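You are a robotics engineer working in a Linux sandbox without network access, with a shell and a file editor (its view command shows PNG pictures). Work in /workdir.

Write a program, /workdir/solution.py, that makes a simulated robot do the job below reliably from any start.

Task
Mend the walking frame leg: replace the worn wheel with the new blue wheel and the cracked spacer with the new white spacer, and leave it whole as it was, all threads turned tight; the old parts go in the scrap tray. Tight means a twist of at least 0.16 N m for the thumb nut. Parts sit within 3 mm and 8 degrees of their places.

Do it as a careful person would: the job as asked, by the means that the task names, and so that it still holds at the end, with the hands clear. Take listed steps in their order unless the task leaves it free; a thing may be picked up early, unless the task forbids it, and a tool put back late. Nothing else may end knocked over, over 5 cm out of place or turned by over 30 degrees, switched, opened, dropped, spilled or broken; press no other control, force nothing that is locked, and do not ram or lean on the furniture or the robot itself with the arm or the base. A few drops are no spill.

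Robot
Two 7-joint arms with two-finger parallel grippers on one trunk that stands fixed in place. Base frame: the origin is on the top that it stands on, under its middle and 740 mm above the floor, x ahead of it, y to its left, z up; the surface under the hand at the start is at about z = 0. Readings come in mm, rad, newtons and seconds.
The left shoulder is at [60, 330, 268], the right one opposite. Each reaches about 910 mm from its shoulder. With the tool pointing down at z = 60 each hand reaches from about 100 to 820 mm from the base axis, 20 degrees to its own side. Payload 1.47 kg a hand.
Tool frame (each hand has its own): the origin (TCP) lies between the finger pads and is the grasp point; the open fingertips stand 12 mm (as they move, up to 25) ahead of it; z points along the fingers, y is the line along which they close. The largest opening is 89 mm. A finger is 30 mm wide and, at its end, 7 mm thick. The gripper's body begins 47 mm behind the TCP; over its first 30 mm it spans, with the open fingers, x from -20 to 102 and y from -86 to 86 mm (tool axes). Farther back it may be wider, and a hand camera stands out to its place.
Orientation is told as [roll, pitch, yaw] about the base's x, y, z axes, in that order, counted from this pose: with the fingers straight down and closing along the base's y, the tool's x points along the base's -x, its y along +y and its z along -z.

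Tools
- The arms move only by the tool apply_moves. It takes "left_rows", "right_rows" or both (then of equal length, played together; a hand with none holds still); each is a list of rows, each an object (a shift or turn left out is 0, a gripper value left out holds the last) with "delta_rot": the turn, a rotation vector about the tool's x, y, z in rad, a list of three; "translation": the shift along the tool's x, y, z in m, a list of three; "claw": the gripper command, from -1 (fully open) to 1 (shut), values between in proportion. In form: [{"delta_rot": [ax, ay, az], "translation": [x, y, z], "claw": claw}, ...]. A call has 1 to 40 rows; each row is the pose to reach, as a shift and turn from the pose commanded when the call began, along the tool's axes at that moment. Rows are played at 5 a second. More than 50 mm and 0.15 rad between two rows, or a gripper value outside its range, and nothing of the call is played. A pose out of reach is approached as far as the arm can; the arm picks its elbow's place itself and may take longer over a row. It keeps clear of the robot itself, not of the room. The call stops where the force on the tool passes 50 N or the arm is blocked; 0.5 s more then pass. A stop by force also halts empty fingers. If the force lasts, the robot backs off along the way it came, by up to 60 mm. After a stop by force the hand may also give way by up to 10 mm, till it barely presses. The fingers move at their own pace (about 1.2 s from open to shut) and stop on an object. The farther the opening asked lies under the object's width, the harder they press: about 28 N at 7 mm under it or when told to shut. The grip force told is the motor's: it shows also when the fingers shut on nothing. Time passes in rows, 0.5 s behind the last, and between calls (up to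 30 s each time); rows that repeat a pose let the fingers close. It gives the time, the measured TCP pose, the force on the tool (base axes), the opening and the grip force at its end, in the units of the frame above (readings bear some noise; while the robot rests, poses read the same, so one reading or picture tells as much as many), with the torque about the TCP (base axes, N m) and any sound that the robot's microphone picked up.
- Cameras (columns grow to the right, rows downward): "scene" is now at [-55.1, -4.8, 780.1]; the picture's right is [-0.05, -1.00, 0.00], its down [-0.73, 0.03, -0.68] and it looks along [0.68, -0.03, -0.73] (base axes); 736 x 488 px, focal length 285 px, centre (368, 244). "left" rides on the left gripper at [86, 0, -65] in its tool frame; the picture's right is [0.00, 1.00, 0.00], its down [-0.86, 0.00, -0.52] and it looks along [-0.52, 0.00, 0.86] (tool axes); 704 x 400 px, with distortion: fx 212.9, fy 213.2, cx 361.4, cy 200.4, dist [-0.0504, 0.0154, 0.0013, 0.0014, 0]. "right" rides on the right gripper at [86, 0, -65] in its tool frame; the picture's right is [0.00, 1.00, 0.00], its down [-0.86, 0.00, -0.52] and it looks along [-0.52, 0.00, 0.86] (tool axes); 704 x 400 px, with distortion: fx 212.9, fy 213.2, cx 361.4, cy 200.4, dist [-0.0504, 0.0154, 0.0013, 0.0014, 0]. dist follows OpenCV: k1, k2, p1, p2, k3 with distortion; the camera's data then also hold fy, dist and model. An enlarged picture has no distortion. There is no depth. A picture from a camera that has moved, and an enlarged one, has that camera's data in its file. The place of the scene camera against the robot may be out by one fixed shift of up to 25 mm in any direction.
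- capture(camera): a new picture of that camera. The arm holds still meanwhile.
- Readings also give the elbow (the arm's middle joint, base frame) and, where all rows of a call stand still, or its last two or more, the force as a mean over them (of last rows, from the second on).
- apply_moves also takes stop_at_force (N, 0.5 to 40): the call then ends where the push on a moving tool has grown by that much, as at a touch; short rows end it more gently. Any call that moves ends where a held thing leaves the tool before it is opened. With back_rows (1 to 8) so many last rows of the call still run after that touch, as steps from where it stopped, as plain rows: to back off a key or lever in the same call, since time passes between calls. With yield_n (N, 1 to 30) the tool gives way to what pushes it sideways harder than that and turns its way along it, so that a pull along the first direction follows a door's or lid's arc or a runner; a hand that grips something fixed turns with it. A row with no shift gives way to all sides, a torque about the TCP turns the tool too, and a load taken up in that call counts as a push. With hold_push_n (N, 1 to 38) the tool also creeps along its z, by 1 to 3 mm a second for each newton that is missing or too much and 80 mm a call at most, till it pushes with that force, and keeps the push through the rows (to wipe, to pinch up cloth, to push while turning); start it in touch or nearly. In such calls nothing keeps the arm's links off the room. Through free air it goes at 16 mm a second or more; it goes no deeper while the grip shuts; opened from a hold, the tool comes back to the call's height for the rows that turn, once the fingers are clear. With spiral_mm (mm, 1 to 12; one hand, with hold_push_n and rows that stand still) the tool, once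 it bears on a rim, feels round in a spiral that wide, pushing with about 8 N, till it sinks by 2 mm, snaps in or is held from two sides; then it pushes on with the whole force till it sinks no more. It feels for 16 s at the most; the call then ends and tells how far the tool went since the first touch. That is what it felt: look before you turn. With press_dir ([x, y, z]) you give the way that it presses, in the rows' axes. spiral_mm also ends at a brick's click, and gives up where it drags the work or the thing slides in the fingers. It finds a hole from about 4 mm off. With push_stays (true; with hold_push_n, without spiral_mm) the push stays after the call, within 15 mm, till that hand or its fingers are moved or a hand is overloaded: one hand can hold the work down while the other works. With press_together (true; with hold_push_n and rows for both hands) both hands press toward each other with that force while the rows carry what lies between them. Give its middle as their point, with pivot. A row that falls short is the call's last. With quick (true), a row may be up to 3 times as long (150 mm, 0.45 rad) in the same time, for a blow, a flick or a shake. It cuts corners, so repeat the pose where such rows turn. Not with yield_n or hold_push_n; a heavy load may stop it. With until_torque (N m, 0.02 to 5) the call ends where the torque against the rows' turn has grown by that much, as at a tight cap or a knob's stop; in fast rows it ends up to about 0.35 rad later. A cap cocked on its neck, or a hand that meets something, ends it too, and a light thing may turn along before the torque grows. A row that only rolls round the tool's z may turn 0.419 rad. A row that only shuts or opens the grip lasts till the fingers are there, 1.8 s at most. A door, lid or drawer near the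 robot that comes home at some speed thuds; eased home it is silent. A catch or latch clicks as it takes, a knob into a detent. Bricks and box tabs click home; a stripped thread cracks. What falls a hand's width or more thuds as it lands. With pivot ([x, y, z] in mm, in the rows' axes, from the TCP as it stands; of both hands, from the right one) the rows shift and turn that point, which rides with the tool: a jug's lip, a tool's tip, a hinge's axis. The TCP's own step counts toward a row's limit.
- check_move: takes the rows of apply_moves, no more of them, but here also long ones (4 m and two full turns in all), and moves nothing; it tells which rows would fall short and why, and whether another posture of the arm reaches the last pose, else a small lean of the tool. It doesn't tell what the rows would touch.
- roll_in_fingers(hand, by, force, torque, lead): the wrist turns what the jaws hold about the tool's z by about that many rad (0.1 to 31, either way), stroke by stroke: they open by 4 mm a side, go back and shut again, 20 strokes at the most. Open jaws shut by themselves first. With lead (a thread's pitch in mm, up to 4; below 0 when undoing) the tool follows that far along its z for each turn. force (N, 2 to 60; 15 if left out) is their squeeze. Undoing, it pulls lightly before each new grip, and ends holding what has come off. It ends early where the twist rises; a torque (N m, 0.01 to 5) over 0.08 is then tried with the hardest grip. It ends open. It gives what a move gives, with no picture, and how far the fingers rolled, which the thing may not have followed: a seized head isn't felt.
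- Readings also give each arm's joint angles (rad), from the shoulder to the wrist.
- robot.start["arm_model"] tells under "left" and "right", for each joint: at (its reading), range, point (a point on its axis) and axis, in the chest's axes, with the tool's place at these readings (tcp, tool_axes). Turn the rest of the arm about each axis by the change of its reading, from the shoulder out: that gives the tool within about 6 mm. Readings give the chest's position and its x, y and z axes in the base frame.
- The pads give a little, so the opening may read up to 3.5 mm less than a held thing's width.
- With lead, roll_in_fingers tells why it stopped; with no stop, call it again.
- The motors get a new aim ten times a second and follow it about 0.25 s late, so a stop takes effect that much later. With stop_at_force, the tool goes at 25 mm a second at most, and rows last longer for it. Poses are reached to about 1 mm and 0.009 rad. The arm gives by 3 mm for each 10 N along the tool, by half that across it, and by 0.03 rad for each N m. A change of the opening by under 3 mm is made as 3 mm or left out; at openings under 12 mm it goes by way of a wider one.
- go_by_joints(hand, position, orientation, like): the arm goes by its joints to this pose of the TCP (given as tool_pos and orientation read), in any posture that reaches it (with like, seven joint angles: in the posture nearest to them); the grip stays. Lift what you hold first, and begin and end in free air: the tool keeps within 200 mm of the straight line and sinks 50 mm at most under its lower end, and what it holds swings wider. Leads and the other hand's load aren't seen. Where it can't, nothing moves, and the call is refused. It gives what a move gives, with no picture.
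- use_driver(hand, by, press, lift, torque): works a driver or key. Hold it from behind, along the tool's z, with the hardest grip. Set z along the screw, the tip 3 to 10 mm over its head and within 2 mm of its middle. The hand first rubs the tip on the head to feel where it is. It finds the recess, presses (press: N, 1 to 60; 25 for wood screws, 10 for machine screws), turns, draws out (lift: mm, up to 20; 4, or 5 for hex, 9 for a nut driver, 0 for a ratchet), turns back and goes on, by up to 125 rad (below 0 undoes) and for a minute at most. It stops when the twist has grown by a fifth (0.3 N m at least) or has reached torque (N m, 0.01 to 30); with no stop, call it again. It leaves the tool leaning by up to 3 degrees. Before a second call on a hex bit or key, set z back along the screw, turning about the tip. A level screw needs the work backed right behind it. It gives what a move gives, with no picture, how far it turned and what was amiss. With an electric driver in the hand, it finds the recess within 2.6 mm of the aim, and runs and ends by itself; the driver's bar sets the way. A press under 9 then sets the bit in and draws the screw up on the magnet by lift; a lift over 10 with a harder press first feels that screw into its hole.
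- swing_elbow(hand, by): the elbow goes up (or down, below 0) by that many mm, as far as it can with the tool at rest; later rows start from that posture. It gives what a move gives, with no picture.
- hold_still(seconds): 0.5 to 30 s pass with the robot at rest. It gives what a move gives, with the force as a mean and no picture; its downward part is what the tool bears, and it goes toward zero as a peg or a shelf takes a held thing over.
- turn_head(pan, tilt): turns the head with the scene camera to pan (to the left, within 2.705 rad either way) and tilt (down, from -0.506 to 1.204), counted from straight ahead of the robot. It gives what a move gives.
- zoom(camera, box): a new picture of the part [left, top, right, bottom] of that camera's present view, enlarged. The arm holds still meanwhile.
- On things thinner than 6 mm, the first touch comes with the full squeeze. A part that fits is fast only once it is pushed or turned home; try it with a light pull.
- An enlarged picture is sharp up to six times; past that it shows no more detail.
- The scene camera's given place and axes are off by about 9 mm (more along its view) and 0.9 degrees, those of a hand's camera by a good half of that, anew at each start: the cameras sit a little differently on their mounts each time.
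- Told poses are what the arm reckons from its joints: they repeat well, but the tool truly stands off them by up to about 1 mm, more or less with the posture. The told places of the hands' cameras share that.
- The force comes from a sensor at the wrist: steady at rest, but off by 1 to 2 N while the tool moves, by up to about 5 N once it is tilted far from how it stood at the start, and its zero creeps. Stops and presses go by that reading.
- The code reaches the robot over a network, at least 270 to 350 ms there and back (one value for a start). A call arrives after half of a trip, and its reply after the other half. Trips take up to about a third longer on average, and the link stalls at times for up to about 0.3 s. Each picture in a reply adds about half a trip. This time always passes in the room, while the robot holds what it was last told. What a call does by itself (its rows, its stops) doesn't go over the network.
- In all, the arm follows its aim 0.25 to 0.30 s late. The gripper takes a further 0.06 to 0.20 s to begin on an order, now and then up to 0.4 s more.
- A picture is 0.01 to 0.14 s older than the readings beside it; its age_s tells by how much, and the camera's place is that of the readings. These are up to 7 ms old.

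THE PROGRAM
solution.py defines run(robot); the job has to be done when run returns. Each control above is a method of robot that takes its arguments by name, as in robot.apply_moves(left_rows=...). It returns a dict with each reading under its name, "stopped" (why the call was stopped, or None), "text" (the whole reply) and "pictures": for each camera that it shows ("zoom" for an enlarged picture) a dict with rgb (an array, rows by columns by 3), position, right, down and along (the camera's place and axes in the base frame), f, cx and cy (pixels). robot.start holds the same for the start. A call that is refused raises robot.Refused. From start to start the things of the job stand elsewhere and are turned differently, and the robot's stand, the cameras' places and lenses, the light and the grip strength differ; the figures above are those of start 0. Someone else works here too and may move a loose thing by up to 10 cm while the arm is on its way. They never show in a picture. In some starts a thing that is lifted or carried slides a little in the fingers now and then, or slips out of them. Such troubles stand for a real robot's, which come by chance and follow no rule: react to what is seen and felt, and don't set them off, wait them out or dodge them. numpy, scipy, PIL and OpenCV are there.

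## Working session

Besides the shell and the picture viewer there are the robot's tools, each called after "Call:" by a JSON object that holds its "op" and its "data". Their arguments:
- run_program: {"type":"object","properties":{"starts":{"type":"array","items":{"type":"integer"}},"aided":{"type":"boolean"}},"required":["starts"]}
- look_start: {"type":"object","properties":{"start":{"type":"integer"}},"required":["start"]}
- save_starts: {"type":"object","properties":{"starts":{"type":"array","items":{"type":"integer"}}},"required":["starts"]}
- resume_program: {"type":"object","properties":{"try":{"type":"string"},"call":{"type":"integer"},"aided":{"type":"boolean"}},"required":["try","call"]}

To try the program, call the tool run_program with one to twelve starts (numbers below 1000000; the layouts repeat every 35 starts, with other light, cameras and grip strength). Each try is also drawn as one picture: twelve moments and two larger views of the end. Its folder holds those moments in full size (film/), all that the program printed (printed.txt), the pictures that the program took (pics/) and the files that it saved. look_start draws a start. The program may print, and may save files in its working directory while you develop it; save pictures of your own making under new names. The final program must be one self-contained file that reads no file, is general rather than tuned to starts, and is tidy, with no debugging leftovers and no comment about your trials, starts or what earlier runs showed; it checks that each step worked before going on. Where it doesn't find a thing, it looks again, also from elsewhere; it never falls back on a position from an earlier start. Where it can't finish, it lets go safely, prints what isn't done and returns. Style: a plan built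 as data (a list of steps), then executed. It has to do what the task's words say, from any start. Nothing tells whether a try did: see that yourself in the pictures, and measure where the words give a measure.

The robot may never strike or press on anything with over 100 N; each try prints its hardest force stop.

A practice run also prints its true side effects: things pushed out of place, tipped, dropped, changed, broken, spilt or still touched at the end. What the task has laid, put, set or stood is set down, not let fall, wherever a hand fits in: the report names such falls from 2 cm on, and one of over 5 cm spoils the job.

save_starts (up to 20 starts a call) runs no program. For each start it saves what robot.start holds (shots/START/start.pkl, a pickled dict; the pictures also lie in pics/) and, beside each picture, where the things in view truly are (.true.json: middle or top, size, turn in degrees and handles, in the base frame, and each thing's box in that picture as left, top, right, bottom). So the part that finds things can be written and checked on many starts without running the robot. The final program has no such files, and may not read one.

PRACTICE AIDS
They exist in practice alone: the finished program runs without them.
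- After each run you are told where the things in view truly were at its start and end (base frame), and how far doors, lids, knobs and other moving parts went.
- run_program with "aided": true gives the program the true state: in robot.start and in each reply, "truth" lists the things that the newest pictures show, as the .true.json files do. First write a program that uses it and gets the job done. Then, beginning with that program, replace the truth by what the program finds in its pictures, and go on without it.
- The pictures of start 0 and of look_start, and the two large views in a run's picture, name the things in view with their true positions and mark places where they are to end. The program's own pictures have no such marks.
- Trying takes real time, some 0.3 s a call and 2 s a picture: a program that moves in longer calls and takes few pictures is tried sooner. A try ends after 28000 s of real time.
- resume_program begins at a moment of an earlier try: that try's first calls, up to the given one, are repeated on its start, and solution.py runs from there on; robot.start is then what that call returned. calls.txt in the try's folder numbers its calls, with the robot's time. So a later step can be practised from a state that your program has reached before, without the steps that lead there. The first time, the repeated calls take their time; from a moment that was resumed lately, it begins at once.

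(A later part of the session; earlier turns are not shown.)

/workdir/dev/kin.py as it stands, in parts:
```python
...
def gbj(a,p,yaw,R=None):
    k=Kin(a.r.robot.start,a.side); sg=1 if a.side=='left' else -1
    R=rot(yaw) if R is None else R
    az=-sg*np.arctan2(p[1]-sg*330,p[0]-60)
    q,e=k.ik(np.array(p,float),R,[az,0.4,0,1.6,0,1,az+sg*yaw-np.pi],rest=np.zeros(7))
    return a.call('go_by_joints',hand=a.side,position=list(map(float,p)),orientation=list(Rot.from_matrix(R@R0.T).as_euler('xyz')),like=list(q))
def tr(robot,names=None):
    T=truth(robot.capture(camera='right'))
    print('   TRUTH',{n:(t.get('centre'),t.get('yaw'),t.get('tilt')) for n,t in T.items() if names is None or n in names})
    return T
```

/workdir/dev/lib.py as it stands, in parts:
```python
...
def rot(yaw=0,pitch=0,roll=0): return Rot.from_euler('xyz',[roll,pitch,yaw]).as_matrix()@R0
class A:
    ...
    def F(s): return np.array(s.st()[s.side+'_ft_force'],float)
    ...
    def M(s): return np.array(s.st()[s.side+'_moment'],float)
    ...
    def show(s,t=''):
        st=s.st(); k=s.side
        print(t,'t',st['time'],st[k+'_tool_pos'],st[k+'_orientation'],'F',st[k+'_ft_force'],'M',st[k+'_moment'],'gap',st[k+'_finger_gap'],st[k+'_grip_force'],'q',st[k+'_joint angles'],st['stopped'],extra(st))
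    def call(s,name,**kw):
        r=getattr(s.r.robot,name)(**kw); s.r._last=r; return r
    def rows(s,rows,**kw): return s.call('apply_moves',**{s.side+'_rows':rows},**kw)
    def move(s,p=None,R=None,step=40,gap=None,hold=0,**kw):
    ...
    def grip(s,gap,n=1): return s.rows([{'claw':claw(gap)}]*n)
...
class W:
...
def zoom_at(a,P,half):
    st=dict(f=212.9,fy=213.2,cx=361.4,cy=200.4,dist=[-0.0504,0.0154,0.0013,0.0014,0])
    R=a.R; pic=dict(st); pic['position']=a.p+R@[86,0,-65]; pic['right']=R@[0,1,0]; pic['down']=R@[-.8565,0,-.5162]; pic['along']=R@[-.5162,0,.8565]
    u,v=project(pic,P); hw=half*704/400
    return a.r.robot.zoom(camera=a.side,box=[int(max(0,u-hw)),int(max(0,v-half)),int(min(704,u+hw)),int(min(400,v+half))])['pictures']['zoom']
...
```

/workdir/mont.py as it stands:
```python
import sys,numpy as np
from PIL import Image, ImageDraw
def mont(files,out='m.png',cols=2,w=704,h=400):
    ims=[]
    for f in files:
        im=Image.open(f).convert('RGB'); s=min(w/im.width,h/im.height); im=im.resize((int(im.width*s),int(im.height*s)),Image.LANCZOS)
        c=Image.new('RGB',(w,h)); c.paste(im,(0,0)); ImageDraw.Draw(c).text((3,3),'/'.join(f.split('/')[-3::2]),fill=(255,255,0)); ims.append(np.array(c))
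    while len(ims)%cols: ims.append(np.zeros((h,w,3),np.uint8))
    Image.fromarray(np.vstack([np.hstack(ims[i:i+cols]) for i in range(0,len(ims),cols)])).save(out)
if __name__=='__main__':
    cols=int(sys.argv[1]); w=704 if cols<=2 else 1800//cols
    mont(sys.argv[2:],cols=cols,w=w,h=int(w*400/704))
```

Call:
{"op": "resume_program", "data": {"try": "010_start17", "call": 90, "aided": true}}

```text
start 17: the program ran to its end; ended at 484 s after 50 calls; force stops 0; side effects: none; picture: runs/011_start17/film.png
truly, at the start (base frame, mm): white spacer middle [631.0, -4.0, 8.0], turned -56.0 degrees; blue wheel middle [545.0, 146.0, 19.0], turned 42.0 degrees; steel collar middle [540.0, -60.0, 111.0], turned 90.0 degrees; thumb nut middle [540.0, -60.0, 124.0], turned 90.0 degrees; end cap middle [540.0, -60.0, 144.0], turned 90.0 degrees; worn wheel middle [540.0, -60.0, 87.0], turned 90.0 degrees; cracked spacer middle [540.0, -60.0, 60.0], turned 90.0 degrees; scrap tray top [657.0, -413.0, 4.0], turned 59.0 degrees; leaflet middle [316.0, -7.0, 133.0], turned 92.0 degrees
truly, at the end (base frame, mm): white spacer middle [631.0, -4.0, 8.0], turned -56.0 degrees; blue wheel middle [540.0, -60.0, 71.0], turned 46.0 degrees; steel collar middle [721.0, -149.0, 5.0], turned 87.0 degrees; thumb nut middle [660.0, -149.0, 8.0], turned 109.0 degrees; end cap middle [660.0, -89.0, 9.0], turned 90.0 degrees; worn wheel middle [675.0, -382.0, 23.0], turned 92.0 degrees; cracked spacer middle [620.0, -472.0, 12.0], turned -38.0 degrees; scrap tray top [657.0, -413.0, 4.0], turned 59.0 degrees; leaflet middle [295.0, -6.0, 133.0], turned 92.0 degrees; scrap tray middle [657.0, -413.0, 13.0], turned 59.0 degrees
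 'stops so far: 1']
ins t 449.4 [537.1, -90.6, 124.2] [0.0, -0.522, -1.576] F [0.6, -0.4, 0.9] M [0.06, -0.09, -0.02] gap 0.0 22.7 q [0.991, 0.602, -0.449, 1.604, -0.188, 1.288, -0.909] None ['hardest press of base, trunk or arm so far: 34 N', 'stops so far: 1']
   TRUTH {'white spacer': ([631.0, -4.0, 8.0], -56.0, 0)}
 t 453.1 [539.4, -52.8, 218.4] [0.0, -0.52, -1.572] F [-0.7, 0.0, 0.1] M [0.01, -0.11, 0.01] gap 44.9 0.1 q [0.988, 0.606, -0.426, 1.311, -0.188, 1.573, -0.946] None ['hardest press of base, trunk or arm so far: 34 N', 'stops so far: 1']
 t 457.8 [545.1, 146.0, 100.3] [0.002, 0.0, -2.597] F [-0.9, -0.3, 0.4] M [0.05, -0.15, 0.0] gap 52.0 0.0 q [1.005, 0.918, -0.403, 1.098, 0.34, 1.187, 0.077] None ['hardest press of base, trunk or arm so far: 34 N', 'stops so far: 1']
grip wheel t 462.4 [544.2, 145.9, 45.9] [0.0, 0.0, -2.606] F [-0.5, -0.3, 0.2] M [-0.02, -0.18, 0.04] gap 29.2 27.3 q [1.002, 0.979, -0.377, 1.145, 0.354, 1.079, 0.075] None ['hardest press of base, trunk or arm so far: 34 N', 'stops so far: 1']
 t 464.2 [545.1, 145.6, 205.2] [0.0, 0.0, -2.597] F [-1.1, -0.4, -1.2] M [0.07, -0.17, -0.02] gap 29.2 28.0 q [0.967, 0.874, -0.415, 0.864, 0.316, 1.454, 0.108] None ['hardest press of base, trunk or arm so far: 34 N', 'stops so far: 1']
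 t 468.2 [539.6, -60.0, 197.4] [0.0, 0.0, -2.606] F [-0.6, -0.2, -1.3] M [0.04, -0.09, 0.0] gap 29.2 27.2 q [0.997, 0.337, -0.553, 1.754, 0.195, 1.107, -0.155] None ['hardest press of base, trunk or arm so far: 34 N', 'stops so far: 1']
   TRUTH {'blue wheel': ([540.0, -59.0, 171.0], 42.0, 0)}
ins t 474.5 [539.5, -60.8, 175.5] [0.002, 0.0, -2.595] F [-0.3, -0.5, -1.5] M [0.01, -0.08, 0.01] gap 29.2 28.1 q [0.988, 0.356, -0.539, 1.791, 0.206, 1.051, -0.175] None ['hardest press of base, trunk or arm so far: 34 N', 'stops so far: 1']
ins t 480.0 [539.4, -61.1, 109.0] [-0.002, -0.005, -2.607] F [0.5, -3.2, -0.4] M [-0.02, -0.15, 0.01] gap 29.2 27.7 q [0.984, 0.459, -0.532, 1.859, 0.291, 0.906, -0.218] None ['hardest press of base, trunk or arm so far: 34 N', 'stops so far: 1']
   TRUTH {'white spacer': ([631.0, -4.0, 8.0], -56.0, 0), 'blue wheel': ([540.0, -60.0, 71.0], 46.0, 0), 'steel collar': ([721.0, -149.0, 5.0], 87.0, 0), 'thumb nut': ([660.0, -149.0, 8.0], 109.0, 0), 'end cap': ([660.0, -89.0, 9.0], 90.0, 0), 'worn wheel': ([675.0, -382.0, 23.0], 92.0, 0), 'cracked spacer': ([620.0, -472.0, 12.0], -38.0, 0), 'scrap tray': ([657.0, -413.0, 13.0], 59.0, 0), 'leaflet': ([295.0, -6.0, 133.0], 92.0, 0)}
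```

```bash
cd /workdir; cut -c1-330 runs/011_start17/printed.txt | head -22;  python3 mont.py 2 $(ls runs/011_start17/pics/*zoom.png)
```

```text
[[-1.92694567e-16  1.00000000e+00  1.10329554e-16]
 [ 8.67819180e-01  2.22044605e-16 -4.96880138e-01]
 [-4.96880138e-01  0.00000000e+00 -8.67819180e-01]]
 t 385.3 [540.7, -52.2, 219.7] [-0.002, -0.522, -1.568] F [-0.6, 0.2, 0.3] M [0.0, -0.08, 0.01] gap 44.9 0.0 q [0.463, 0.606, 0.353, 1.272, -0.557, 1.686, -0.733] None []
at spacer t 390.6 [539.1, -53.1, 78.7] [0.005, -0.52, -1.576] F [-0.7, 0.0, 0.3] M [0.04, -0.11, 0.02] gap 44.9 0.1 q [0.449, 0.733, 0.321, 1.47, -0.604, 1.393, -0.595] None []
grip t 393.9 [541.1, -52.7, 79.0] [-0.005, -0.518, -1.571] F [-1.2, 0.1, 0.3] M [0.01, -0.15, 0.04] gap 23.9 28.0 q [0.449, 0.742, 0.323, 1.454, -0.599, 1.401, -0.607] None []
up t 397.8 [539.7, -52.3, 138.6] [-0.004, -0.518, -1.562] F [-0.4, 0.1, 0.0] M [-0.01, -0.12, 0.01] gap 23.9 28.0 q [0.449, 0.658, 0.335, 1.417, -0.572, 1.503, -0.663] None []
up t 401.4 [539.4, -52.8, 194.0] [0.002, -0.522, -1.571] F [-0.8, 0.2, 0.0] M [-0.02, -0.12, 0.02] gap 23.9 28.1 q [0.461, 0.607, 0.339, 1.339, -0.555, 1.62, -0.707] None []
   TRUTH {'cracked spacer': ([539.0, -61.0, 175.0], 89.0, 0)}
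 t 406.9 [619.0, -452.8, 194.2] [-0.003, -0.518, 2.635] F [-0.5, 0.0, -0.1] M [-0.04, -0.04, 0.01] gap 23.9 28.0 q [-0.272, 1.161, -0.021, 0.321, 0.157, 2.164, 0.274] None ['right hand out of reach, approached as far as the arm can: row 17 (row 17: the arm is stretched; short by 26.0 mm and 0.122 rad)']
down t 415.4 [627.4, -477.7, 33.5] [0.002, -0.518, 2.51] F [-0.3, -0.5, 0.0] M [0.02, -0.02, -0.02] gap 23.9 28.1 q [-0.323, 1.143, 0.007, 0.813, 0.147, 1.681, 0.291] stopped in row 26 (right hand): the force on the tool changed by as much as was asked; the commanded pose now lies on the row's line, as far along as the tool got 
   TRUTH {'worn wheel': ([675.0, -382.0, 23.0], 92.0, 0), 'cracked spacer': ([620.0, -472.0, 12.0], -38.0, 0), 'scrap tray': ([657.0, -413.0, 13.0], 59.0, 0)}
 t 425.6 [628.4, -63.0, 103.8] [0.005, -0.519, -1.859] F [-0.8, -0.3, 0.2] M [0.05, -0.12, 0.02] gap 44.9 0.2 q [0.646, 1.243, -0.284, 0.476, -0.094, 1.81, -0.789] None ['right hand out of reach, approached as far as the arm can: row 6 (row 6: the arm is stretched; short by 12.0 mm and 0.035 rad)']
at white t 429.5 [627.8, -34.3, 76.4] [0.009, -0.51, -1.742] F [-1.0, 0.0, 0.1] M [-0.01, -0.14, 0.03] gap 44.9 0.2 q [0.693, 1.312, -0.33, 0.431, -0.065, 1.756, -0.853] None ['right hand out of reach, approached as far as the arm can: row 2 (row 2: the arm is stretched; short by 30.0 mm and 0.087 rad)', 'hardest press of base, 
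grip t 431.2 [627.9, -34.0, 77.0] [0.009, -0.51, -1.74] F [-1.0, 0.1, 0.1] M [0.01, -0.15, 0.03] gap 0.0 23.0 q [0.695, 1.312, -0.33, 0.431, -0.065, 1.756, -0.853] None ['hardest press of base, trunk or arm so far: 34 N', 'stops so far: 1']
off [ -4.12575856 -37.07319186  50.08128502]
 t 435.5 [535.3, -89.3, 227.6] [-0.003, -0.517, -1.565] F [-0.9, 0.1, 0.1] M [0.02, -0.12, 0.01] gap 0.0 22.5 q [0.991, 0.494, -0.452, 1.459, -0.225, 1.518, -0.974] None ['hardest press of base, trunk or arm so far: 34 N', 'stops so far: 1']
   TRUTH {'white spacer': ([631.0, -4.0, 8.0], -56.0, 0)}
ins t 443.3 [536.0, -90.1, 200.2] [-0.002, -0.521, -1.566] F [-0.8, -0.3, 0.4] M [0.08, -0.12, 0.03] gap 0.0 23.5 q [1.018, 0.522, -0.483, 1.508, -0.206, 1.452, -0.963] None ['hardest press of base, trunk or arm so far: 34 N', 'stops so far: 1']
ins t 449.4 [537.1, -90.6, 124.2] [0.0, -0.522, -1.576] F [0.6, -0.4, 0.9] M [0.06, -0.09, -0.02] gap 0.0 22.7 q [0.991, 0.602, -0.449, 1.604, -0.188, 1.288, -0.909] None ['hardest press of base, trunk or arm so far: 34 N', 'stops so far: 1']
   TRUTH {'white spacer': ([631.0, -4.0, 8.0], -56.0, 0)}
 t 453.1 [539.4, -52.8, 218.4] [0.0, -0.52, -1.572] F [-0.7, 0.0, 0.1] M [0.01, -0.11, 0.01] gap 44.9 0.1 q [0.988, 0.606, -0.426, 1.311, -0.188, 1.573, -0.946] None ['hardest press of base, trunk or arm so far: 34 N', 'stops so far: 1']
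```

View /workdir/m.png

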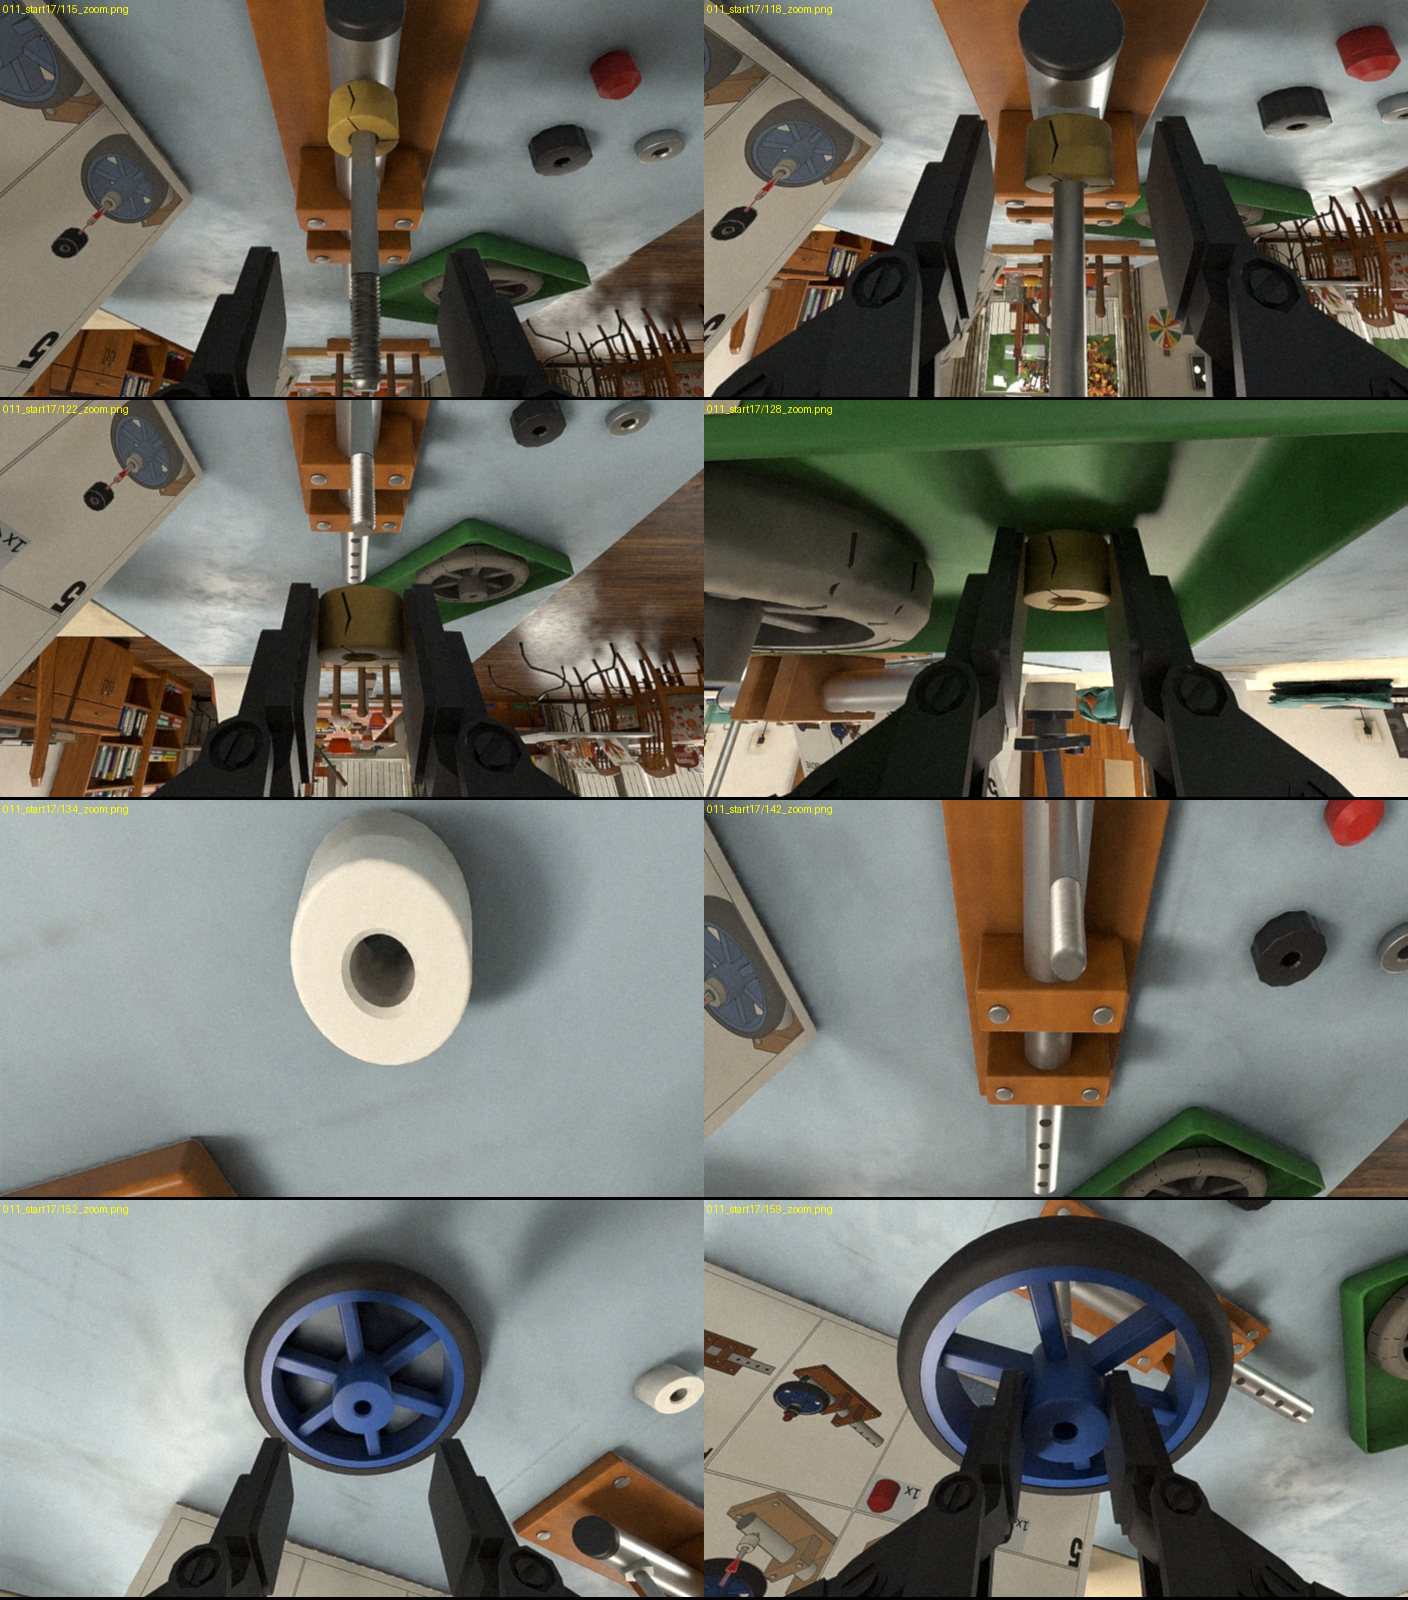

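```bash
cd /workdir; sed -n 104,112p runs/011_start17/calls.txt; cat > dev/e6.py <<'E'
def tilted(yaw,t): return rot(yaw)@Rot.from_euler('y',t).as_matrix()
def run(robot):
    w=W(robot); L=A(w,'left'); a=A(w,'right')
    c=np.array([540,-60,0.])
    R=tilted(-0.9,0.52); 
    if R[2,0]>0: R=tilted(-0.9,-0.52)
    G=np.array([3,0,20.])
    def to(P,R,**k): return a.move(np.array(P,float)-R@G,R,**k)
    a.move([560,-300,260],rot(-2.5)); gbj(a,[560,-100,260],-0.9); a.show()
    s=np.array([631,-4,0.])
    to(s+[0,0,200],R,gap=45); to(s+[0,0,50],R); a.show(); zoom_at(a,s+[0,0,10],60)
    to(s+[0,0,12],R,step=4,stop_at_force=4); to(s+[0,0,12],R); a.show('at white')
    a.grip(0); a.show('grip'); 
    G=a.R.T@(s+[0,0,8]-a.p); print('G',G)
    to(s+[0,0,175],R); R=rot(-np.pi/2)@rot(-0.9).T@R
    to(c+[0,0,175],R); to(c+[0,0,160],R); a.show(); zoom_at(a,c+[0,0,150],80); tr(robot,['white spacer'])
    to(c+[0,0,130],R,step=1,stop_at_force=5); a.show('ins')
    to(c+[0,0,55],R,step=3,stop_at_force=6); a.show('ins')
    a.grip(45); tr(robot,['white spacer']); to(c+[0,0,200],R); a.show()
    # wheel
    R=rot(-2.6); b=np.array([545,146,0.])
    a.move(c+[0,40,200],R); a.move(b+[0,0,100],R,gap=52); a.show()
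    a.move(b+[0,0,46],R); a.move(b+[0,0,46],R); a.grip(0); a.show('grip wheel'); off=a.p-b
    a.move(b+[0,0,205],R); a.show(); a.move(c+off+[0,0,155],R); a.move(c+off+[0,0,152],R); a.show()
    a.move(c+off+[0,0,130],R,step=1,stop_at_force=5); a.show('ins')
    a.move(c+off+[0,0,62],R,step=3,stop_at_force=8); a.show('ins')
    a.grip(50); a.move(c+[0,0,200],R); T=tr(robot)
    for name,h in (('steel collar',9),('thumb nut',16)):
        b=np.array(T[name]['centre'])*[1,1,0]; R=rot(-2.8)
        a.move(b+[0,0,190],R,gap=50); a.move(b+[0,0,35],R); a.move(b+[0,0,26.5],R); a.grip(0); a.show(name); off=a.p-b
        a.move(b+[0,0,190],R); a.move(c+off+[0,0,155],R); a.move(c+off+[0,0,152],R); a.show(); zoom_at(a,c+[0,0,150],70)
        a.move(c+off+[0,0,135],R,step=1,stop_at_force=5); a.show('ins')
        a.move(c+off+[0,0,100],R,step=2,stop_at_force=5); a.show('ins'); tr(robot,[name])
        if h==9: a.grip(45); a.move(c+[0,0,200],R)
    for i in range(3):
        r=a.call('roll_in_fingers',hand='right',by=31,lead=1.25,force=25,torque=0.25); a.show('roll'); tr(robot,['thumb nut'])
        zoom_at(a,a.p-[0,0,15],70)
        if r['stopped']: break
E
cat dev/lib.py dev/kin.py dev/e6.py > solution.py
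```

```text
104 415.4 s apply_moves
105 415.7 s zoom
106 418.1 s apply_moves
107 419.9 s apply_moves
108 420.2 s capture
109 423.4 s apply_moves
110 425.6 s apply_moves
111 426.0 s zoom
112 428.1 s apply_moves
```

Call:
{"op": "resume_program", "data": {"try": "011_start17", "call": 107, "aided": true}}

```text
start 17: the program ran to its end; ended at 556 s after 58 calls; force stops 0; side effects: none; picture: runs/012_start17/film.png
truly, at the start (base frame, mm): white spacer middle [631.0, -4.0, 8.0], turned -56.0 degrees; blue wheel middle [545.0, 146.0, 19.0], turned 42.0 degrees; steel collar middle [540.0, -60.0, 111.0], turned 90.0 degrees; thumb nut middle [540.0, -60.0, 124.0], turned 90.0 degrees; end cap middle [540.0, -60.0, 144.0], turned 90.0 degrees; worn wheel middle [540.0, -60.0, 87.0], turned 90.0 degrees; cracked spacer middle [540.0, -60.0, 60.0], turned 90.0 degrees; scrap tray top [657.0, -413.0, 4.0], turned 59.0 degrees; leaflet middle [316.0, -7.0, 133.0], turned 92.0 degrees
truly, at the end (base frame, mm): white spacer middle [540.0, -60.0, 60.0], turned -94.0 degrees; blue wheel middle [540.0, -60.0, 87.0], turned 43.0 degrees; steel collar middle [540.0, -60.0, 111.0], turned 87.0 degrees; thumb nut middle [540.0, -60.0, 131.0], turned -76.0 degrees; end cap middle [660.0, -89.0, 9.0], turned 90.0 degrees; worn wheel middle [675.0, -382.0, 23.0], turned 92.0 degrees; cracked spacer middle [620.0, -472.0, 12.0], turned -38.0 degrees; scrap tray top [657.0, -413.0, 4.0], turned 59.0 degrees; leaflet middle [316.0, -7.0, 133.0], turned 92.0 degrees; scrap tray middle [657.0, -413.0, 13.0], turned 59.0 degrees
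q [0.677, 0.316, -0.183, 1.789, 0.066, 1.042, 0.126] None []
ins t 507.1 [539.8, -60.5, 160.6] [0.0, 0.0, -2.806] F [-0.5, -0.3, 0.4] M [0.05, -0.07, 0.01] gap 22.1 27.4 q [0.672, 0.335, -0.182, 1.813, 0.072, 1.0, 0.129] None []
ins t 510.4 [540.0, -60.5, 140.3] [0.002, -0.002, -2.8] F [-1.0, -1.2, 1.0] M [0.02, -0.12, 0.01] gap 22.1 28.3 q [0.714, 0.365, -0.225, 1.836, 0.096, 0.953, 0.105] stopped in row 13 (right hand): the force on the tool changed by as much as was asked; the commanded pose now lies on the row's line, as far along as the tool got ["stopped in row 13 (right hand): the force on the tool changed by as much as was asked; the commanded pose now lies on the row's line, as far along as the tool got"]
   TRUTH {'steel collar': ([540.0, -59.0, 119.0], 87.0, 0)}
thumb nut t 520.0 [658.5, -148.8, 25.6] [-0.002, -0.004, -2.803] F [-0.6, -0.5, 0.6] M [0.07, -0.08, 0.0] gap 32.0 28.1 q [0.471, 0.787, -0.227, 1.517, 0.215, 0.866, -0.169] None []
 t 526.2 [537.7, -59.8, 178.5] [0.0, 0.004, -2.798] F [-0.8, -0.4, 0.0] M [0.06, -0.11, 0.0] gap 32.0 27.8 q [0.688, 0.309, -0.194, 1.799, 0.068, 1.038, 0.124] None []
ins t 530.4 [538.4, -60.1, 169.3] [0.0, 0.002, -2.798] F [-1.1, -0.7, 0.2] M [0.01, -0.12, 0.01] gap 32.0 28.3 q [0.684, 0.321, -0.192, 1.808, 0.07, 1.016, 0.122] stopped in row 13 (right hand): the force on the tool changed by as much as was asked; the commanded pose now lies on the row's line, as far along as the tool got ["stopped in row 13 (right hand): the force on the tool changed by as much as was asked; the commanded pose now lies on the row's line, as far along as the tool got"]
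ins t 531.9 [538.8, -60.2, 169.1] [0.0, 0.002, -2.798] F [-1.0, -0.6, 0.2] M [0.01, -0.11, 0.0] gap 32.0 27.8 q [0.682, 0.321, -0.19, 1.808, 0.07, 1.016, 0.122] stopped in row 3 (right hand): the force on the tool changed by as much as was asked; the commanded pose now lies on the row's line, as far along as the tool got ["stopped in row 3 (right hand): the force on the tool changed by as much as was asked; the commanded pose now lies on the row's line, as far along as the tool got"]
   TRUTH {'thumb nut': ([540.0, -59.0, 151.0], 110.0, 0)}
roll t 555.2 [539.5, -60.9, 165.3] [0.01, -0.002, -2.807] F [-0.4, -0.6, 0.3] M [-0.01, -0.07, 0.0] gap 7.6 28.0 q [0.742, 0.335, -0.255, 1.806, 0.086, 1.016, 0.119] the grip shut on nothing ['fingers rolled: 3.142', 'strokes: 2', 'stopped: the grip shut on nothing']
   TRUTH {'thumb nut': ([540.0, -60.0, 131.0], -76.0, 0)}
```

```bash
cd /workdir; cut -c1-130 runs/012_start17/printed.txt | head -24; tail -16 runs/012_start17/calls.txt; python3 mont.py 2 $(ls runs/012_start17/pics/*zoom.png)
```

```text
 t 425.5 [559.4, -99.7, 259.6] [-0.002, -0.002, -0.897] F [-0.7, -0.4, 0.0] M [0.07, -0.11, 0.0] gap 40.0 0.0 q [0.41, 0.253, 0.02
 t 430.5 [626.3, 2.6, 69.0] [-0.001, -0.52, -0.899] F [-0.6, -0.1, -0.1] M [0.04, -0.1, 0.02] gap 44.9 0.1 q [0.733, 0.836, -0.07,
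at white t 435.0 [626.1, 2.0, 31.1] [-0.001, -0.52, -0.899] F [-0.5, -0.2, 0.1] M [0.06, -0.08, 0.03] gap 44.9 0.0 q [0.731, 0.899
grip t 436.7 [626.3, 2.0, 31.3] [0.0, -0.52, -0.9] F [-0.4, 0.1, 0.0] M [0.01, -0.07, -0.01] gap 23.9 28.1 q [0.731, 0.901, -0.073
G [ 4.96319877 -0.04802333 24.00717292]
 t 441.8 [540.3, -51.9, 183.1] [-0.003, -0.515, -1.566] F [-0.9, 0.2, 0.1] M [-0.01, -0.14, 0.03] gap 23.9 28.0 q [0.761, 0.593, -
   TRUTH {'white spacer': ([540.0, -60.0, 160.0], -94.0, 0)}
ins t 449.7 [539.9, -52.3, 152.9] [0.004, -0.527, -1.578] F [-1.1, -0.3, 0.2] M [0.07, -0.16, 0.05] gap 23.9 27.6 q [0.761, 0.623,
ins t 455.8 [540.6, -52.0, 83.0] [-0.004, -0.515, -1.565] F [-0.8, -0.4, 0.7] M [0.06, -0.1, 0.01] gap 23.9 27.6 q [0.766, 0.705, 
   TRUTH {'white spacer': ([540.0, -60.0, 60.0], -94.0, 0)}
 t 459.9 [539.5, -52.2, 222.9] [-0.004, -0.52, -1.571] F [-0.5, 0.1, -0.2] M [-0.02, -0.07, 0.0] gap 44.9 0.1 q [0.77, 0.576, -0.1
 t 464.7 [543.9, 146.3, 99.1] [-0.002, -0.002, -2.601] F [-0.7, 0.1, -0.5] M [-0.01, -0.11, 0.01] gap 52.0 0.0 q [0.845, 0.88, -0.
grip wheel t 468.9 [545.2, 146.4, 45.7] [-0.002, 0.002, -2.601] F [-0.4, -0.5, 0.4] M [0.03, -0.09, -0.02] gap 29.2 28.1 q [0.84, 
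 t 470.7 [544.3, 146.6, 205.1] [0.005, 0.002, -2.598] F [-1.0, -0.8, -0.8] M [0.13, -0.17, -0.01] gap 29.2 28.3 q [0.827, 0.843, -
 t 473.9 [541.4, -59.8, 197.8] [0.0, -0.002, -2.601] F [-0.5, -0.4, -1.1] M [0.06, -0.08, 0.0] gap 29.2 27.5 q [0.689, 0.305, -0.2
ins t 479.4 [540.2, -60.1, 175.8] [0.002, -0.004, -2.602] F [0.1, -2.9, -1.1] M [-0.01, -0.15, 0.01] gap 29.2 28.3 q [0.688, 0.323
ins t 485.0 [540.3, -60.4, 113.7] [0.0, 0.003, -2.599] F [-1.5, -3.5, 1.4] M [0.01, -0.08, 0.0] gap 29.2 27.9 q [0.672, 0.398, -0.
   TRUTH {'white spacer': ([540.0, -60.0, 60.0], -94.0, 0), 'blue wheel': ([540.0, -60.0, 87.0], 43.0, 0), 'steel collar': ([721.0
steel collar t 496.2 [720.5, -148.9, 25.4] [0.0, -0.003, -2.798] F [-0.7, -0.7, 1.8] M [0.01, -0.18, 0.0] gap 22.1 27.6 q [0.393, 
 t 502.2 [539.0, -59.1, 177.3] [0.0, 0.0, -2.798] F [-0.9, -0.4, -0.1] M [0.05, -0.13, 0.0] gap 22.1 28.5 q [0.677, 0.316, -0.183,
ins t 507.1 [539.8, -60.5, 160.6] [0.0, 0.0, -2.806] F [-0.5, -0.3, 0.4] M [0.05, -0.07, 0.01] gap 22.1 27.4 q [0.672, 0.335, -0.1
ins t 510.4 [540.0, -60.5, 140.3] [0.002, -0.002, -2.8] F [-1.0, -1.2, 1.0] M [0.02, -0.12, 0.01] gap 22.1 28.3 q [0.714, 0.365, -
   TRUTH {'steel collar': ([540.0, -59.0, 119.0], 87.0, 0)}
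thumb nut t 520.0 [658.5, -148.8, 25.6] [-0.002, -0.004, -2.803] F [-0.6, -0.5, 0.6] M [0.07, -0.08, 0.0] gap 32.0 28.1 q [0.471, 
150 512.5 s apply_moves
151 513.8 s apply_moves
152 515.5 s apply_moves
153 517.2 s apply_moves
154 518.3 s apply_moves
155 520.0 s apply_moves
156 522.7 s apply_moves
157 525.1 s apply_moves
158 526.2 s apply_moves
159 526.8 s zoom
160 530.4 s apply_moves
161 531.9 s apply_moves
162 532.2 s capture
163 555.2 s roll_in_fingers
164 555.5 s capture
165 556.1 s zoom
```

View /workdir/m.png

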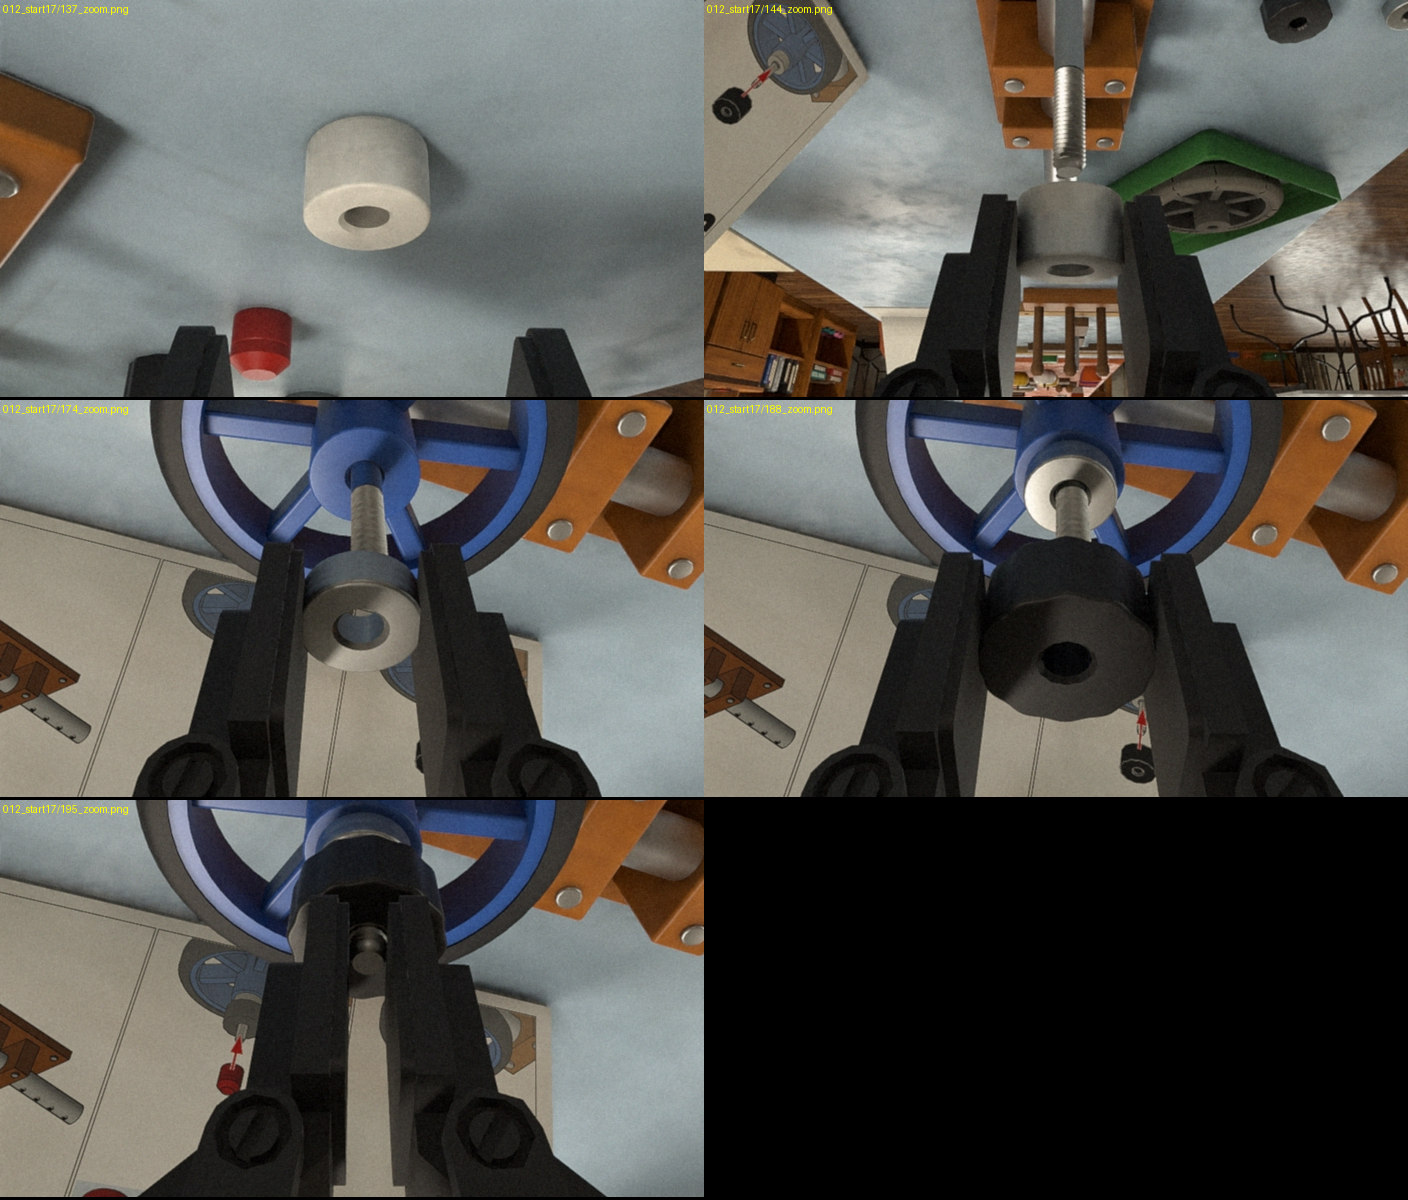

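```bash
cd /workdir; cat > dev/e7.py <<'E'
def run(robot):
    w=W(robot); L=A(w,'left'); a=A(w,'right')
    c=np.array([540,-60,0.]); a.show()
    a.move(a.p+[0,0,4]); a.move(a.p+[-1.5,1.5,0]); a.show()
    a.rows([{}]*3,hold_push_n=8,spiral_mm=4); a.show('spiral'); tr(robot,['thumb nut'])
    for i in range(3):
        r=a.call('roll_in_fingers',hand='right',by=31,lead=1.25,force=25,torque=0.3); a.show('roll'); tr(robot,['thumb nut'])
        zoom_at(a,a.p-[0,0,15],70)
        if r['stopped']: break
    p=a.p; R=a.R
    a.grip(0); a.show('grip')
    for i in range(6):
        a.rows([{'delta_rot':[0,0,0.02]}]*3); a.show('twist')
        if abs(a.M[2])>0.3: break
    a.grip(50); a.show()
    a.move(c+[0,0,200]); a.move(c+[0,0,200],rot(-1.5)); R=rot(-2.8); a.move(c+[0,0,200],R)
    b=np.array([660,-89,0.])
    a.move(b+[0,0,190],R,gap=40); a.move(b+[0,0,35],R); a.move(b+[0,0,26.5],R); a.grip(0); a.show('cap'); off=a.p-b
    a.move(b+[0,0,190],R); a.move(c+off+[0,0,155],R); a.move(c+off+[0,-0.7,149],R); a.show(); zoom_at(a,c+[0,0,150],70)
    a.rows([{}]*3,hold_push_n=8,spiral_mm=4); a.show('spiral'); tr(robot,['end cap'])
    for i in range(12):
        a.rows([{'translation':[0,0,0.002]}]*3); a.show('push')
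        if a.F[2]>35: break
    tr(robot,['end cap']); a.grip(40); a.show(); zoom_at(a,c+[0,0,140],70); tr(robot,['end cap'])
    a.move(c+[0,0,220])
E
cat dev/lib.py dev/kin.py dev/e7.py > solution.py
```

```text
(no output)
```

Call:
{"op": "resume_program", "data": {"try": "012_start17", "call": 160, "aided": true}}

```text
start 17: the program ran to its end; ended at 770 s after 48 calls; force stops 0; side effects: none; picture: runs/013_start17/film.png
truly, at the start (base frame, mm): white spacer middle [631.0, -4.0, 8.0], turned -56.0 degrees; blue wheel middle [545.0, 146.0, 19.0], turned 42.0 degrees; steel collar middle [540.0, -60.0, 111.0], turned 90.0 degrees; thumb nut middle [540.0, -60.0, 124.0], turned 90.0 degrees; end cap middle [540.0, -60.0, 144.0], turned 90.0 degrees; worn wheel middle [540.0, -60.0, 87.0], turned 90.0 degrees; cracked spacer middle [540.0, -60.0, 60.0], turned 90.0 degrees; scrap tray top [657.0, -413.0, 4.0], turned 59.0 degrees; leaflet middle [316.0, -7.0, 133.0], turned 92.0 degrees
truly, at the end (base frame, mm): white spacer middle [540.0, -60.0, 60.0], turned -94.0 degrees; blue wheel middle [540.0, -60.0, 87.0], turned 43.0 degrees; steel collar middle [540.0, -60.0, 111.0], turned 87.0 degrees; thumb nut middle [540.0, -60.0, 124.0], turned 112.0 degrees; end cap middle [660.0, -89.0, 9.0], turned 90.0 degrees; worn wheel middle [675.0, -382.0, 23.0], turned 92.0 degrees; cracked spacer middle [620.0, -472.0, 12.0], turned -38.0 degrees; scrap tray top [657.0, -413.0, 4.0], turned 59.0 degrees; leaflet middle [316.0, -7.0, 133.0], turned 92.0 degrees; scrap tray middle [657.0, -413.0, 13.0], turned 59.0 degrees
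6, 1.641, 1.515, 2.012, 3.061] None []
 t 730.7 [540.1, -59.6, 200.0] [-0.002, -0.001, -0.148] F [-1.3, 0.2, 0.2] M [-0.03, -0.2, 0.01] gap 0.0 20.8 q [1.428, 1.552, -2.016, 1.641, 1.515, 2.012, 3.061] None ['right hand out of reach, approached as far as the arm can: row 1 (row 1: joint 7 at its end (1 is at the shoulder); short by 9.0 mm and 0.122 rad)']
spiral t 750.7 [540.5, -59.2, 169.4] [0.002, -0.005, -0.149] F [-2.8, 1.2, 8.6] M [0.0, -0.15, 0.0] gap 0.0 20.7 q [1.468, 1.576, -1.951, 1.695, 1.529, 1.944, 3.056] None ['the right tool went since the first touch: [0.3, 0.0, 0.0]']
   TRUTH {'end cap': ([660.0, -89.0, 9.0], 90.0, 0)}
push t 752.7 [540.5, -59.2, 169.4] [0.002, -0.007, -0.148] F [-3.7, 1.0, 11.6] M [-0.03, -0.11, 0.0] gap 0.0 21.0 q [1.468, 1.576, -1.951, 1.695, 1.529, 1.943, 3.056] None []
push t 754.2 [540.5, -59.2, 169.4] [0.002, -0.007, -0.148] F [-4.7, 0.6, 14.8] M [-0.03, -0.1, 0.01] gap 0.0 20.8 q [1.47, 1.576, -1.951, 1.696, 1.529, 1.941, 3.056] None []
push t 755.7 [540.5, -59.2, 169.4] [0.002, -0.009, -0.148] F [-5.4, 0.4, 18.0] M [-0.04, -0.07, -0.01] gap 0.0 21.0 q [1.471, 1.576, -1.951, 1.698, 1.529, 1.941, 3.056] None []
push t 757.2 [540.4, -59.2, 169.4] [0.002, -0.011, -0.148] F [-6.2, -0.1, 20.9] M [-0.02, -0.03, 0.01] gap 0.0 21.2 q [1.471, 1.576, -1.951, 1.7, 1.529, 1.939, 3.056] None []
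push t 758.7 [540.4, -59.2, 169.4] [0.002, -0.011, -0.148] F [-7.2, -0.3, 24.0] M [-0.05, -0.02, 0.0] gap 0.0 20.9 q [1.473, 1.576, -1.95, 1.702, 1.529, 1.937, 3.056] None []
push t 760.2 [540.4, -59.2, 169.4] [0.003, -0.012, -0.148] F [-8.0, -0.5, 27.1] M [-0.06, -0.01, 0.0] gap 0.0 20.5 q [1.475, 1.576, -1.95, 1.702, 1.529, 1.936, 3.054] None []
push t 761.7 [540.4, -59.2, 169.4] [0.003, -0.014, -0.148] F [-8.8, -0.7, 30.2] M [-0.06, 0.02, -0.01] gap 0.0 20.8 q [1.475, 1.576, -1.95, 1.703, 1.529, 1.934, 3.054] None []
push t 763.2 [540.3, -59.2, 169.4] [0.003, -0.014, -0.148] F [-9.5, -0.8, 33.2] M [-0.08, 0.07, -0.01] gap 0.0 20.8 q [1.477, 1.576, -1.95, 1.705, 1.529, 1.934, 3.054] None []
push t 764.6 [540.3, -59.2, 169.3] [0.003, -0.015, -0.148] F [-10.4, -1.1, 36.4] M [-0.09, 0.07, 0.01] gap 0.0 20.8 q [1.478, 1.576, -1.95, 1.707, 1.529, 1.932, 3.054] None []
   TRUTH {'end cap': ([660.0, -89.0, 9.0], 90.0, 0)}
 t 767.6 [540.1, -59.2, 169.0] [0.003, -0.014, -0.148] F [-1.3, 0.1, 0.2] M [-0.01, -0.21, 0.0] gap 40.0 0.1 q [1.482, 1.566, -1.939, 1.707, 1.518, 1.922, 3.054] None []
   TRUTH {'end cap': ([660.0, -89.0, 9.0], 90.0, 0)}
```

```bash
cd /workdir; cut -c1-420 runs/013_start17/printed.txt | head -18; sed -n 160,185p runs/013_start17/calls.txt
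```

```text
 t 530.4 [538.5, -60.1, 169.4] [0.0, 0.002, -2.798] F [-1.1, -0.7, 0.2] M [0.01, -0.12, 0.01] gap 32.0 28.0 q [0.684, 0.321, -0.192, 1.808, 0.07, 1.016, 0.122] stopped in row 13 (right hand): the force on the tool changed by as much as was asked; the commanded pose now lies on the row's line, as far along as the tool got ["stopped in row 13 (right hand): the force on the tool changed by as much as was asked; the comm
 t 532.5 [536.3, -58.2, 173.2] [0.0, 0.002, -2.798] F [-1.0, -0.7, 0.0] M [0.1, -0.16, 0.0] gap 32.0 27.7 q [0.688, 0.312, -0.19, 1.808, 0.068, 1.025, 0.129] None []
spiral t 539.2 [538.9, -61.7, 148.5] [-0.002, 0.007, -2.801] F [-0.4, -0.2, 1.1] M [0.06, -0.12, 0.01] gap 32.0 27.9 q [0.674, 0.34, -0.182, 1.845, 0.075, 0.955, 0.119] stopped in row 3 (right hand): it sank and bears again, or is held from two sides; the commanded pose is now the measured one ['the right tool went since the first touch: [1.6, -3.6, -21.4]', 'stopped in row 3 (right hand): it sank and bears again, or
   TRUTH {'thumb nut': ([540.0, -60.0, 131.0], 109.0, 0)}
roll t 607.6 [539.8, -60.7, 146.1] [-0.014, -0.003, 0.332] F [-0.7, 0.4, 0.5] M [-0.05, -0.12, 0.0] gap 48.1 0.1 q [1.225, 0.478, -0.819, 1.82, 0.389, 1.016, 3.063] None ['fingers rolled: 18.85', 'strokes: 7']
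   TRUTH {'thumb nut': ([540.0, -60.0, 127.0], 109.0, 0)}
roll t 674.7 [540.5, -61.0, 143.8] [-0.01, -0.007, 0.323] F [-1.2, -0.2, -0.2] M [0.03, -0.17, 0.01] gap 48.1 0.0 q [1.241, 0.49, -0.84, 1.826, 0.415, 1.009, 3.054] None ['fingers rolled: 15.708', 'strokes: 6']
   TRUTH {'thumb nut': ([540.0, -60.0, 124.0], -71.0, 0)}
roll t 702.8 [540.5, -60.7, 144.1] [-0.002, 0.0, 1.337] F [-1.1, 0.0, -0.1] M [-0.01, -0.18, 0.01] gap 47.6 0.1 q [1.023, 0.41, -0.579, 1.829, 0.265, 0.979, 2.136] the twist at the wrist rose to the torque asked for ['fingers rolled: 2.339', 'strokes: 3', 'stopped: the twist at the wrist rose to the torque asked for']
   TRUTH {'thumb nut': ([540.0, -60.0, 124.0], 112.0, 0)}
grip t 705.5 [540.5, -60.7, 144.1] [-0.002, 0.0, 1.337] F [-1.1, 0.0, 0.1] M [0.01, -0.16, 0.01] gap 31.5 27.7 q [1.023, 0.41, -0.579, 1.829, 0.265, 0.977, 2.136] None []
twist t 707.0 [540.5, -60.6, 144.1] [-0.002, 0.0, 1.328] F [-0.7, 0.1, 0.2] M [-0.01, -0.12, 0.23] gap 31.5 27.4 q [1.025, 0.41, -0.581, 1.829, 0.265, 0.977, 2.147] None []
twist t 708.5 [540.4, -60.7, 144.1] [-0.004, 0.0, 1.309] F [-0.7, -0.6, 0.0] M [0.03, -0.09, 0.25] gap 31.5 28.2 q [1.026, 0.41, -0.585, 1.829, 0.267, 0.977, 2.164] None []
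twist t 710.0 [540.5, -60.5, 144.1] [-0.003, 0.0, 1.288] F [-0.5, 0.5, 0.2] M [-0.02, -0.15, 0.23] gap 31.5 28.1 q [1.03, 0.412, -0.586, 1.829, 0.269, 0.977, 2.183] None []
twist t 711.5 [540.5, -60.7, 144.1] [-0.003, 0.0, 1.264] F [-1.1, -0.1, 0.6] M [0.0, -0.16, 0.12] gap 31.5 28.5 q [1.033, 0.412, -0.59, 1.829, 0.271, 0.979, 2.206] None []
twist t 713.0 [540.5, -60.6, 144.1] [-0.004, 0.0, 1.244] F [-1.0, 0.2, 0.4] M [-0.02, -0.19, 0.17] gap 31.3 27.7 q [1.035, 0.414, -0.593, 1.829, 0.272, 0.979, 2.225] None []
twist t 714.5 [540.5, -60.5, 144.1] [-0.003, 0.0, 1.223] F [-0.9, -0.2, 0.3] M [0.02, -0.18, 0.13] gap 31.3 27.6 q [1.038, 0.414, -0.597, 1.829, 0.274, 0.979, 2.246] None []
 t 716.2 [540.5, -60.5, 144.1] [-0.003, 0.0, 1.223] F [-1.1, -0.1, 0.2] M [0.01, -0.17, 0.0] gap 50.4 0.0 q [1.038, 0.414, -0.597, 1.829, 0.274, 0.979, 2.246] None []
160 530.4 s apply_moves
161 531.5 s apply_moves
162 532.5 s apply_moves
163 539.2 s apply_moves
164 539.6 s capture
165 607.6 s roll_in_fingers
166 607.9 s capture
167 608.4 s zoom
168 674.7 s roll_in_fingers
169 675.0 s capture
170 675.5 s zoom
171 702.8 s roll_in_fingers
172 703.1 s capture
173 703.6 s zoom
174 705.5 s apply_moves
175 707.0 s apply_moves
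176 708.5 s apply_moves
177 710.0 s apply_moves
178 711.5 s apply_moves
179 713.0 s apply_moves
180 714.5 s apply_moves
181 716.2 s apply_moves
182 717.5 s apply_moves
183 720.8 s apply_moves
184 721.9 s apply_moves
185 723.5 s apply_moves
```

```bash
cd /workdir; cat > dev/e8.py <<'E'
def run(robot):
    w=W(robot); L=A(w,'left'); a=A(w,'right')
    c=np.array([540,-60,0.]); a.show()
    a.move(c+[0,0,240]); R=rot(-2.8); gbj(a,c+[30,0,240],-2.8); a.show()
    b=np.array([660,-89,0.])
    a.move(b+[0,0,190],R,gap=40); a.move(b+[0,0,35],R); a.move(b+[0,0,26.5],R); a.grip(0); a.show('cap'); off=a.p-b
    a.move(b+[0,0,190],R); a.move(c+off+[0,0,155],R); a.move(c+off+[2,-0.7,149],R); a.show(); zoom_at(a,c+[0,0,150],70)
    a.rows([{}]*3,hold_push_n=8,spiral_mm=4); a.show('spiral'); tr(robot,['end cap'])
    for i in range(12):
        a.rows([{'translation':[0,0,0.002]}]*3); a.show('push')
        if a.F[2]>35: break
    tr(robot,['end cap']); a.grip(40); a.show(); zoom_at(a,c+[0,0,140],70); tr(robot,['end cap'])
    a.move(c+[0,0,190]); a.grip(0)
    a.move(c+[0,0,170],step=1,stop_at_force=3); a.show('top')
    a.move(c+[0,0,160],step=1,stop_at_force=38); a.show('top')
    a.move(c+[0,0,220]); tr(robot,['end cap'])
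E
cat dev/lib.py dev/kin.py dev/e8.py > solution.py
```

```text
(no output)
```

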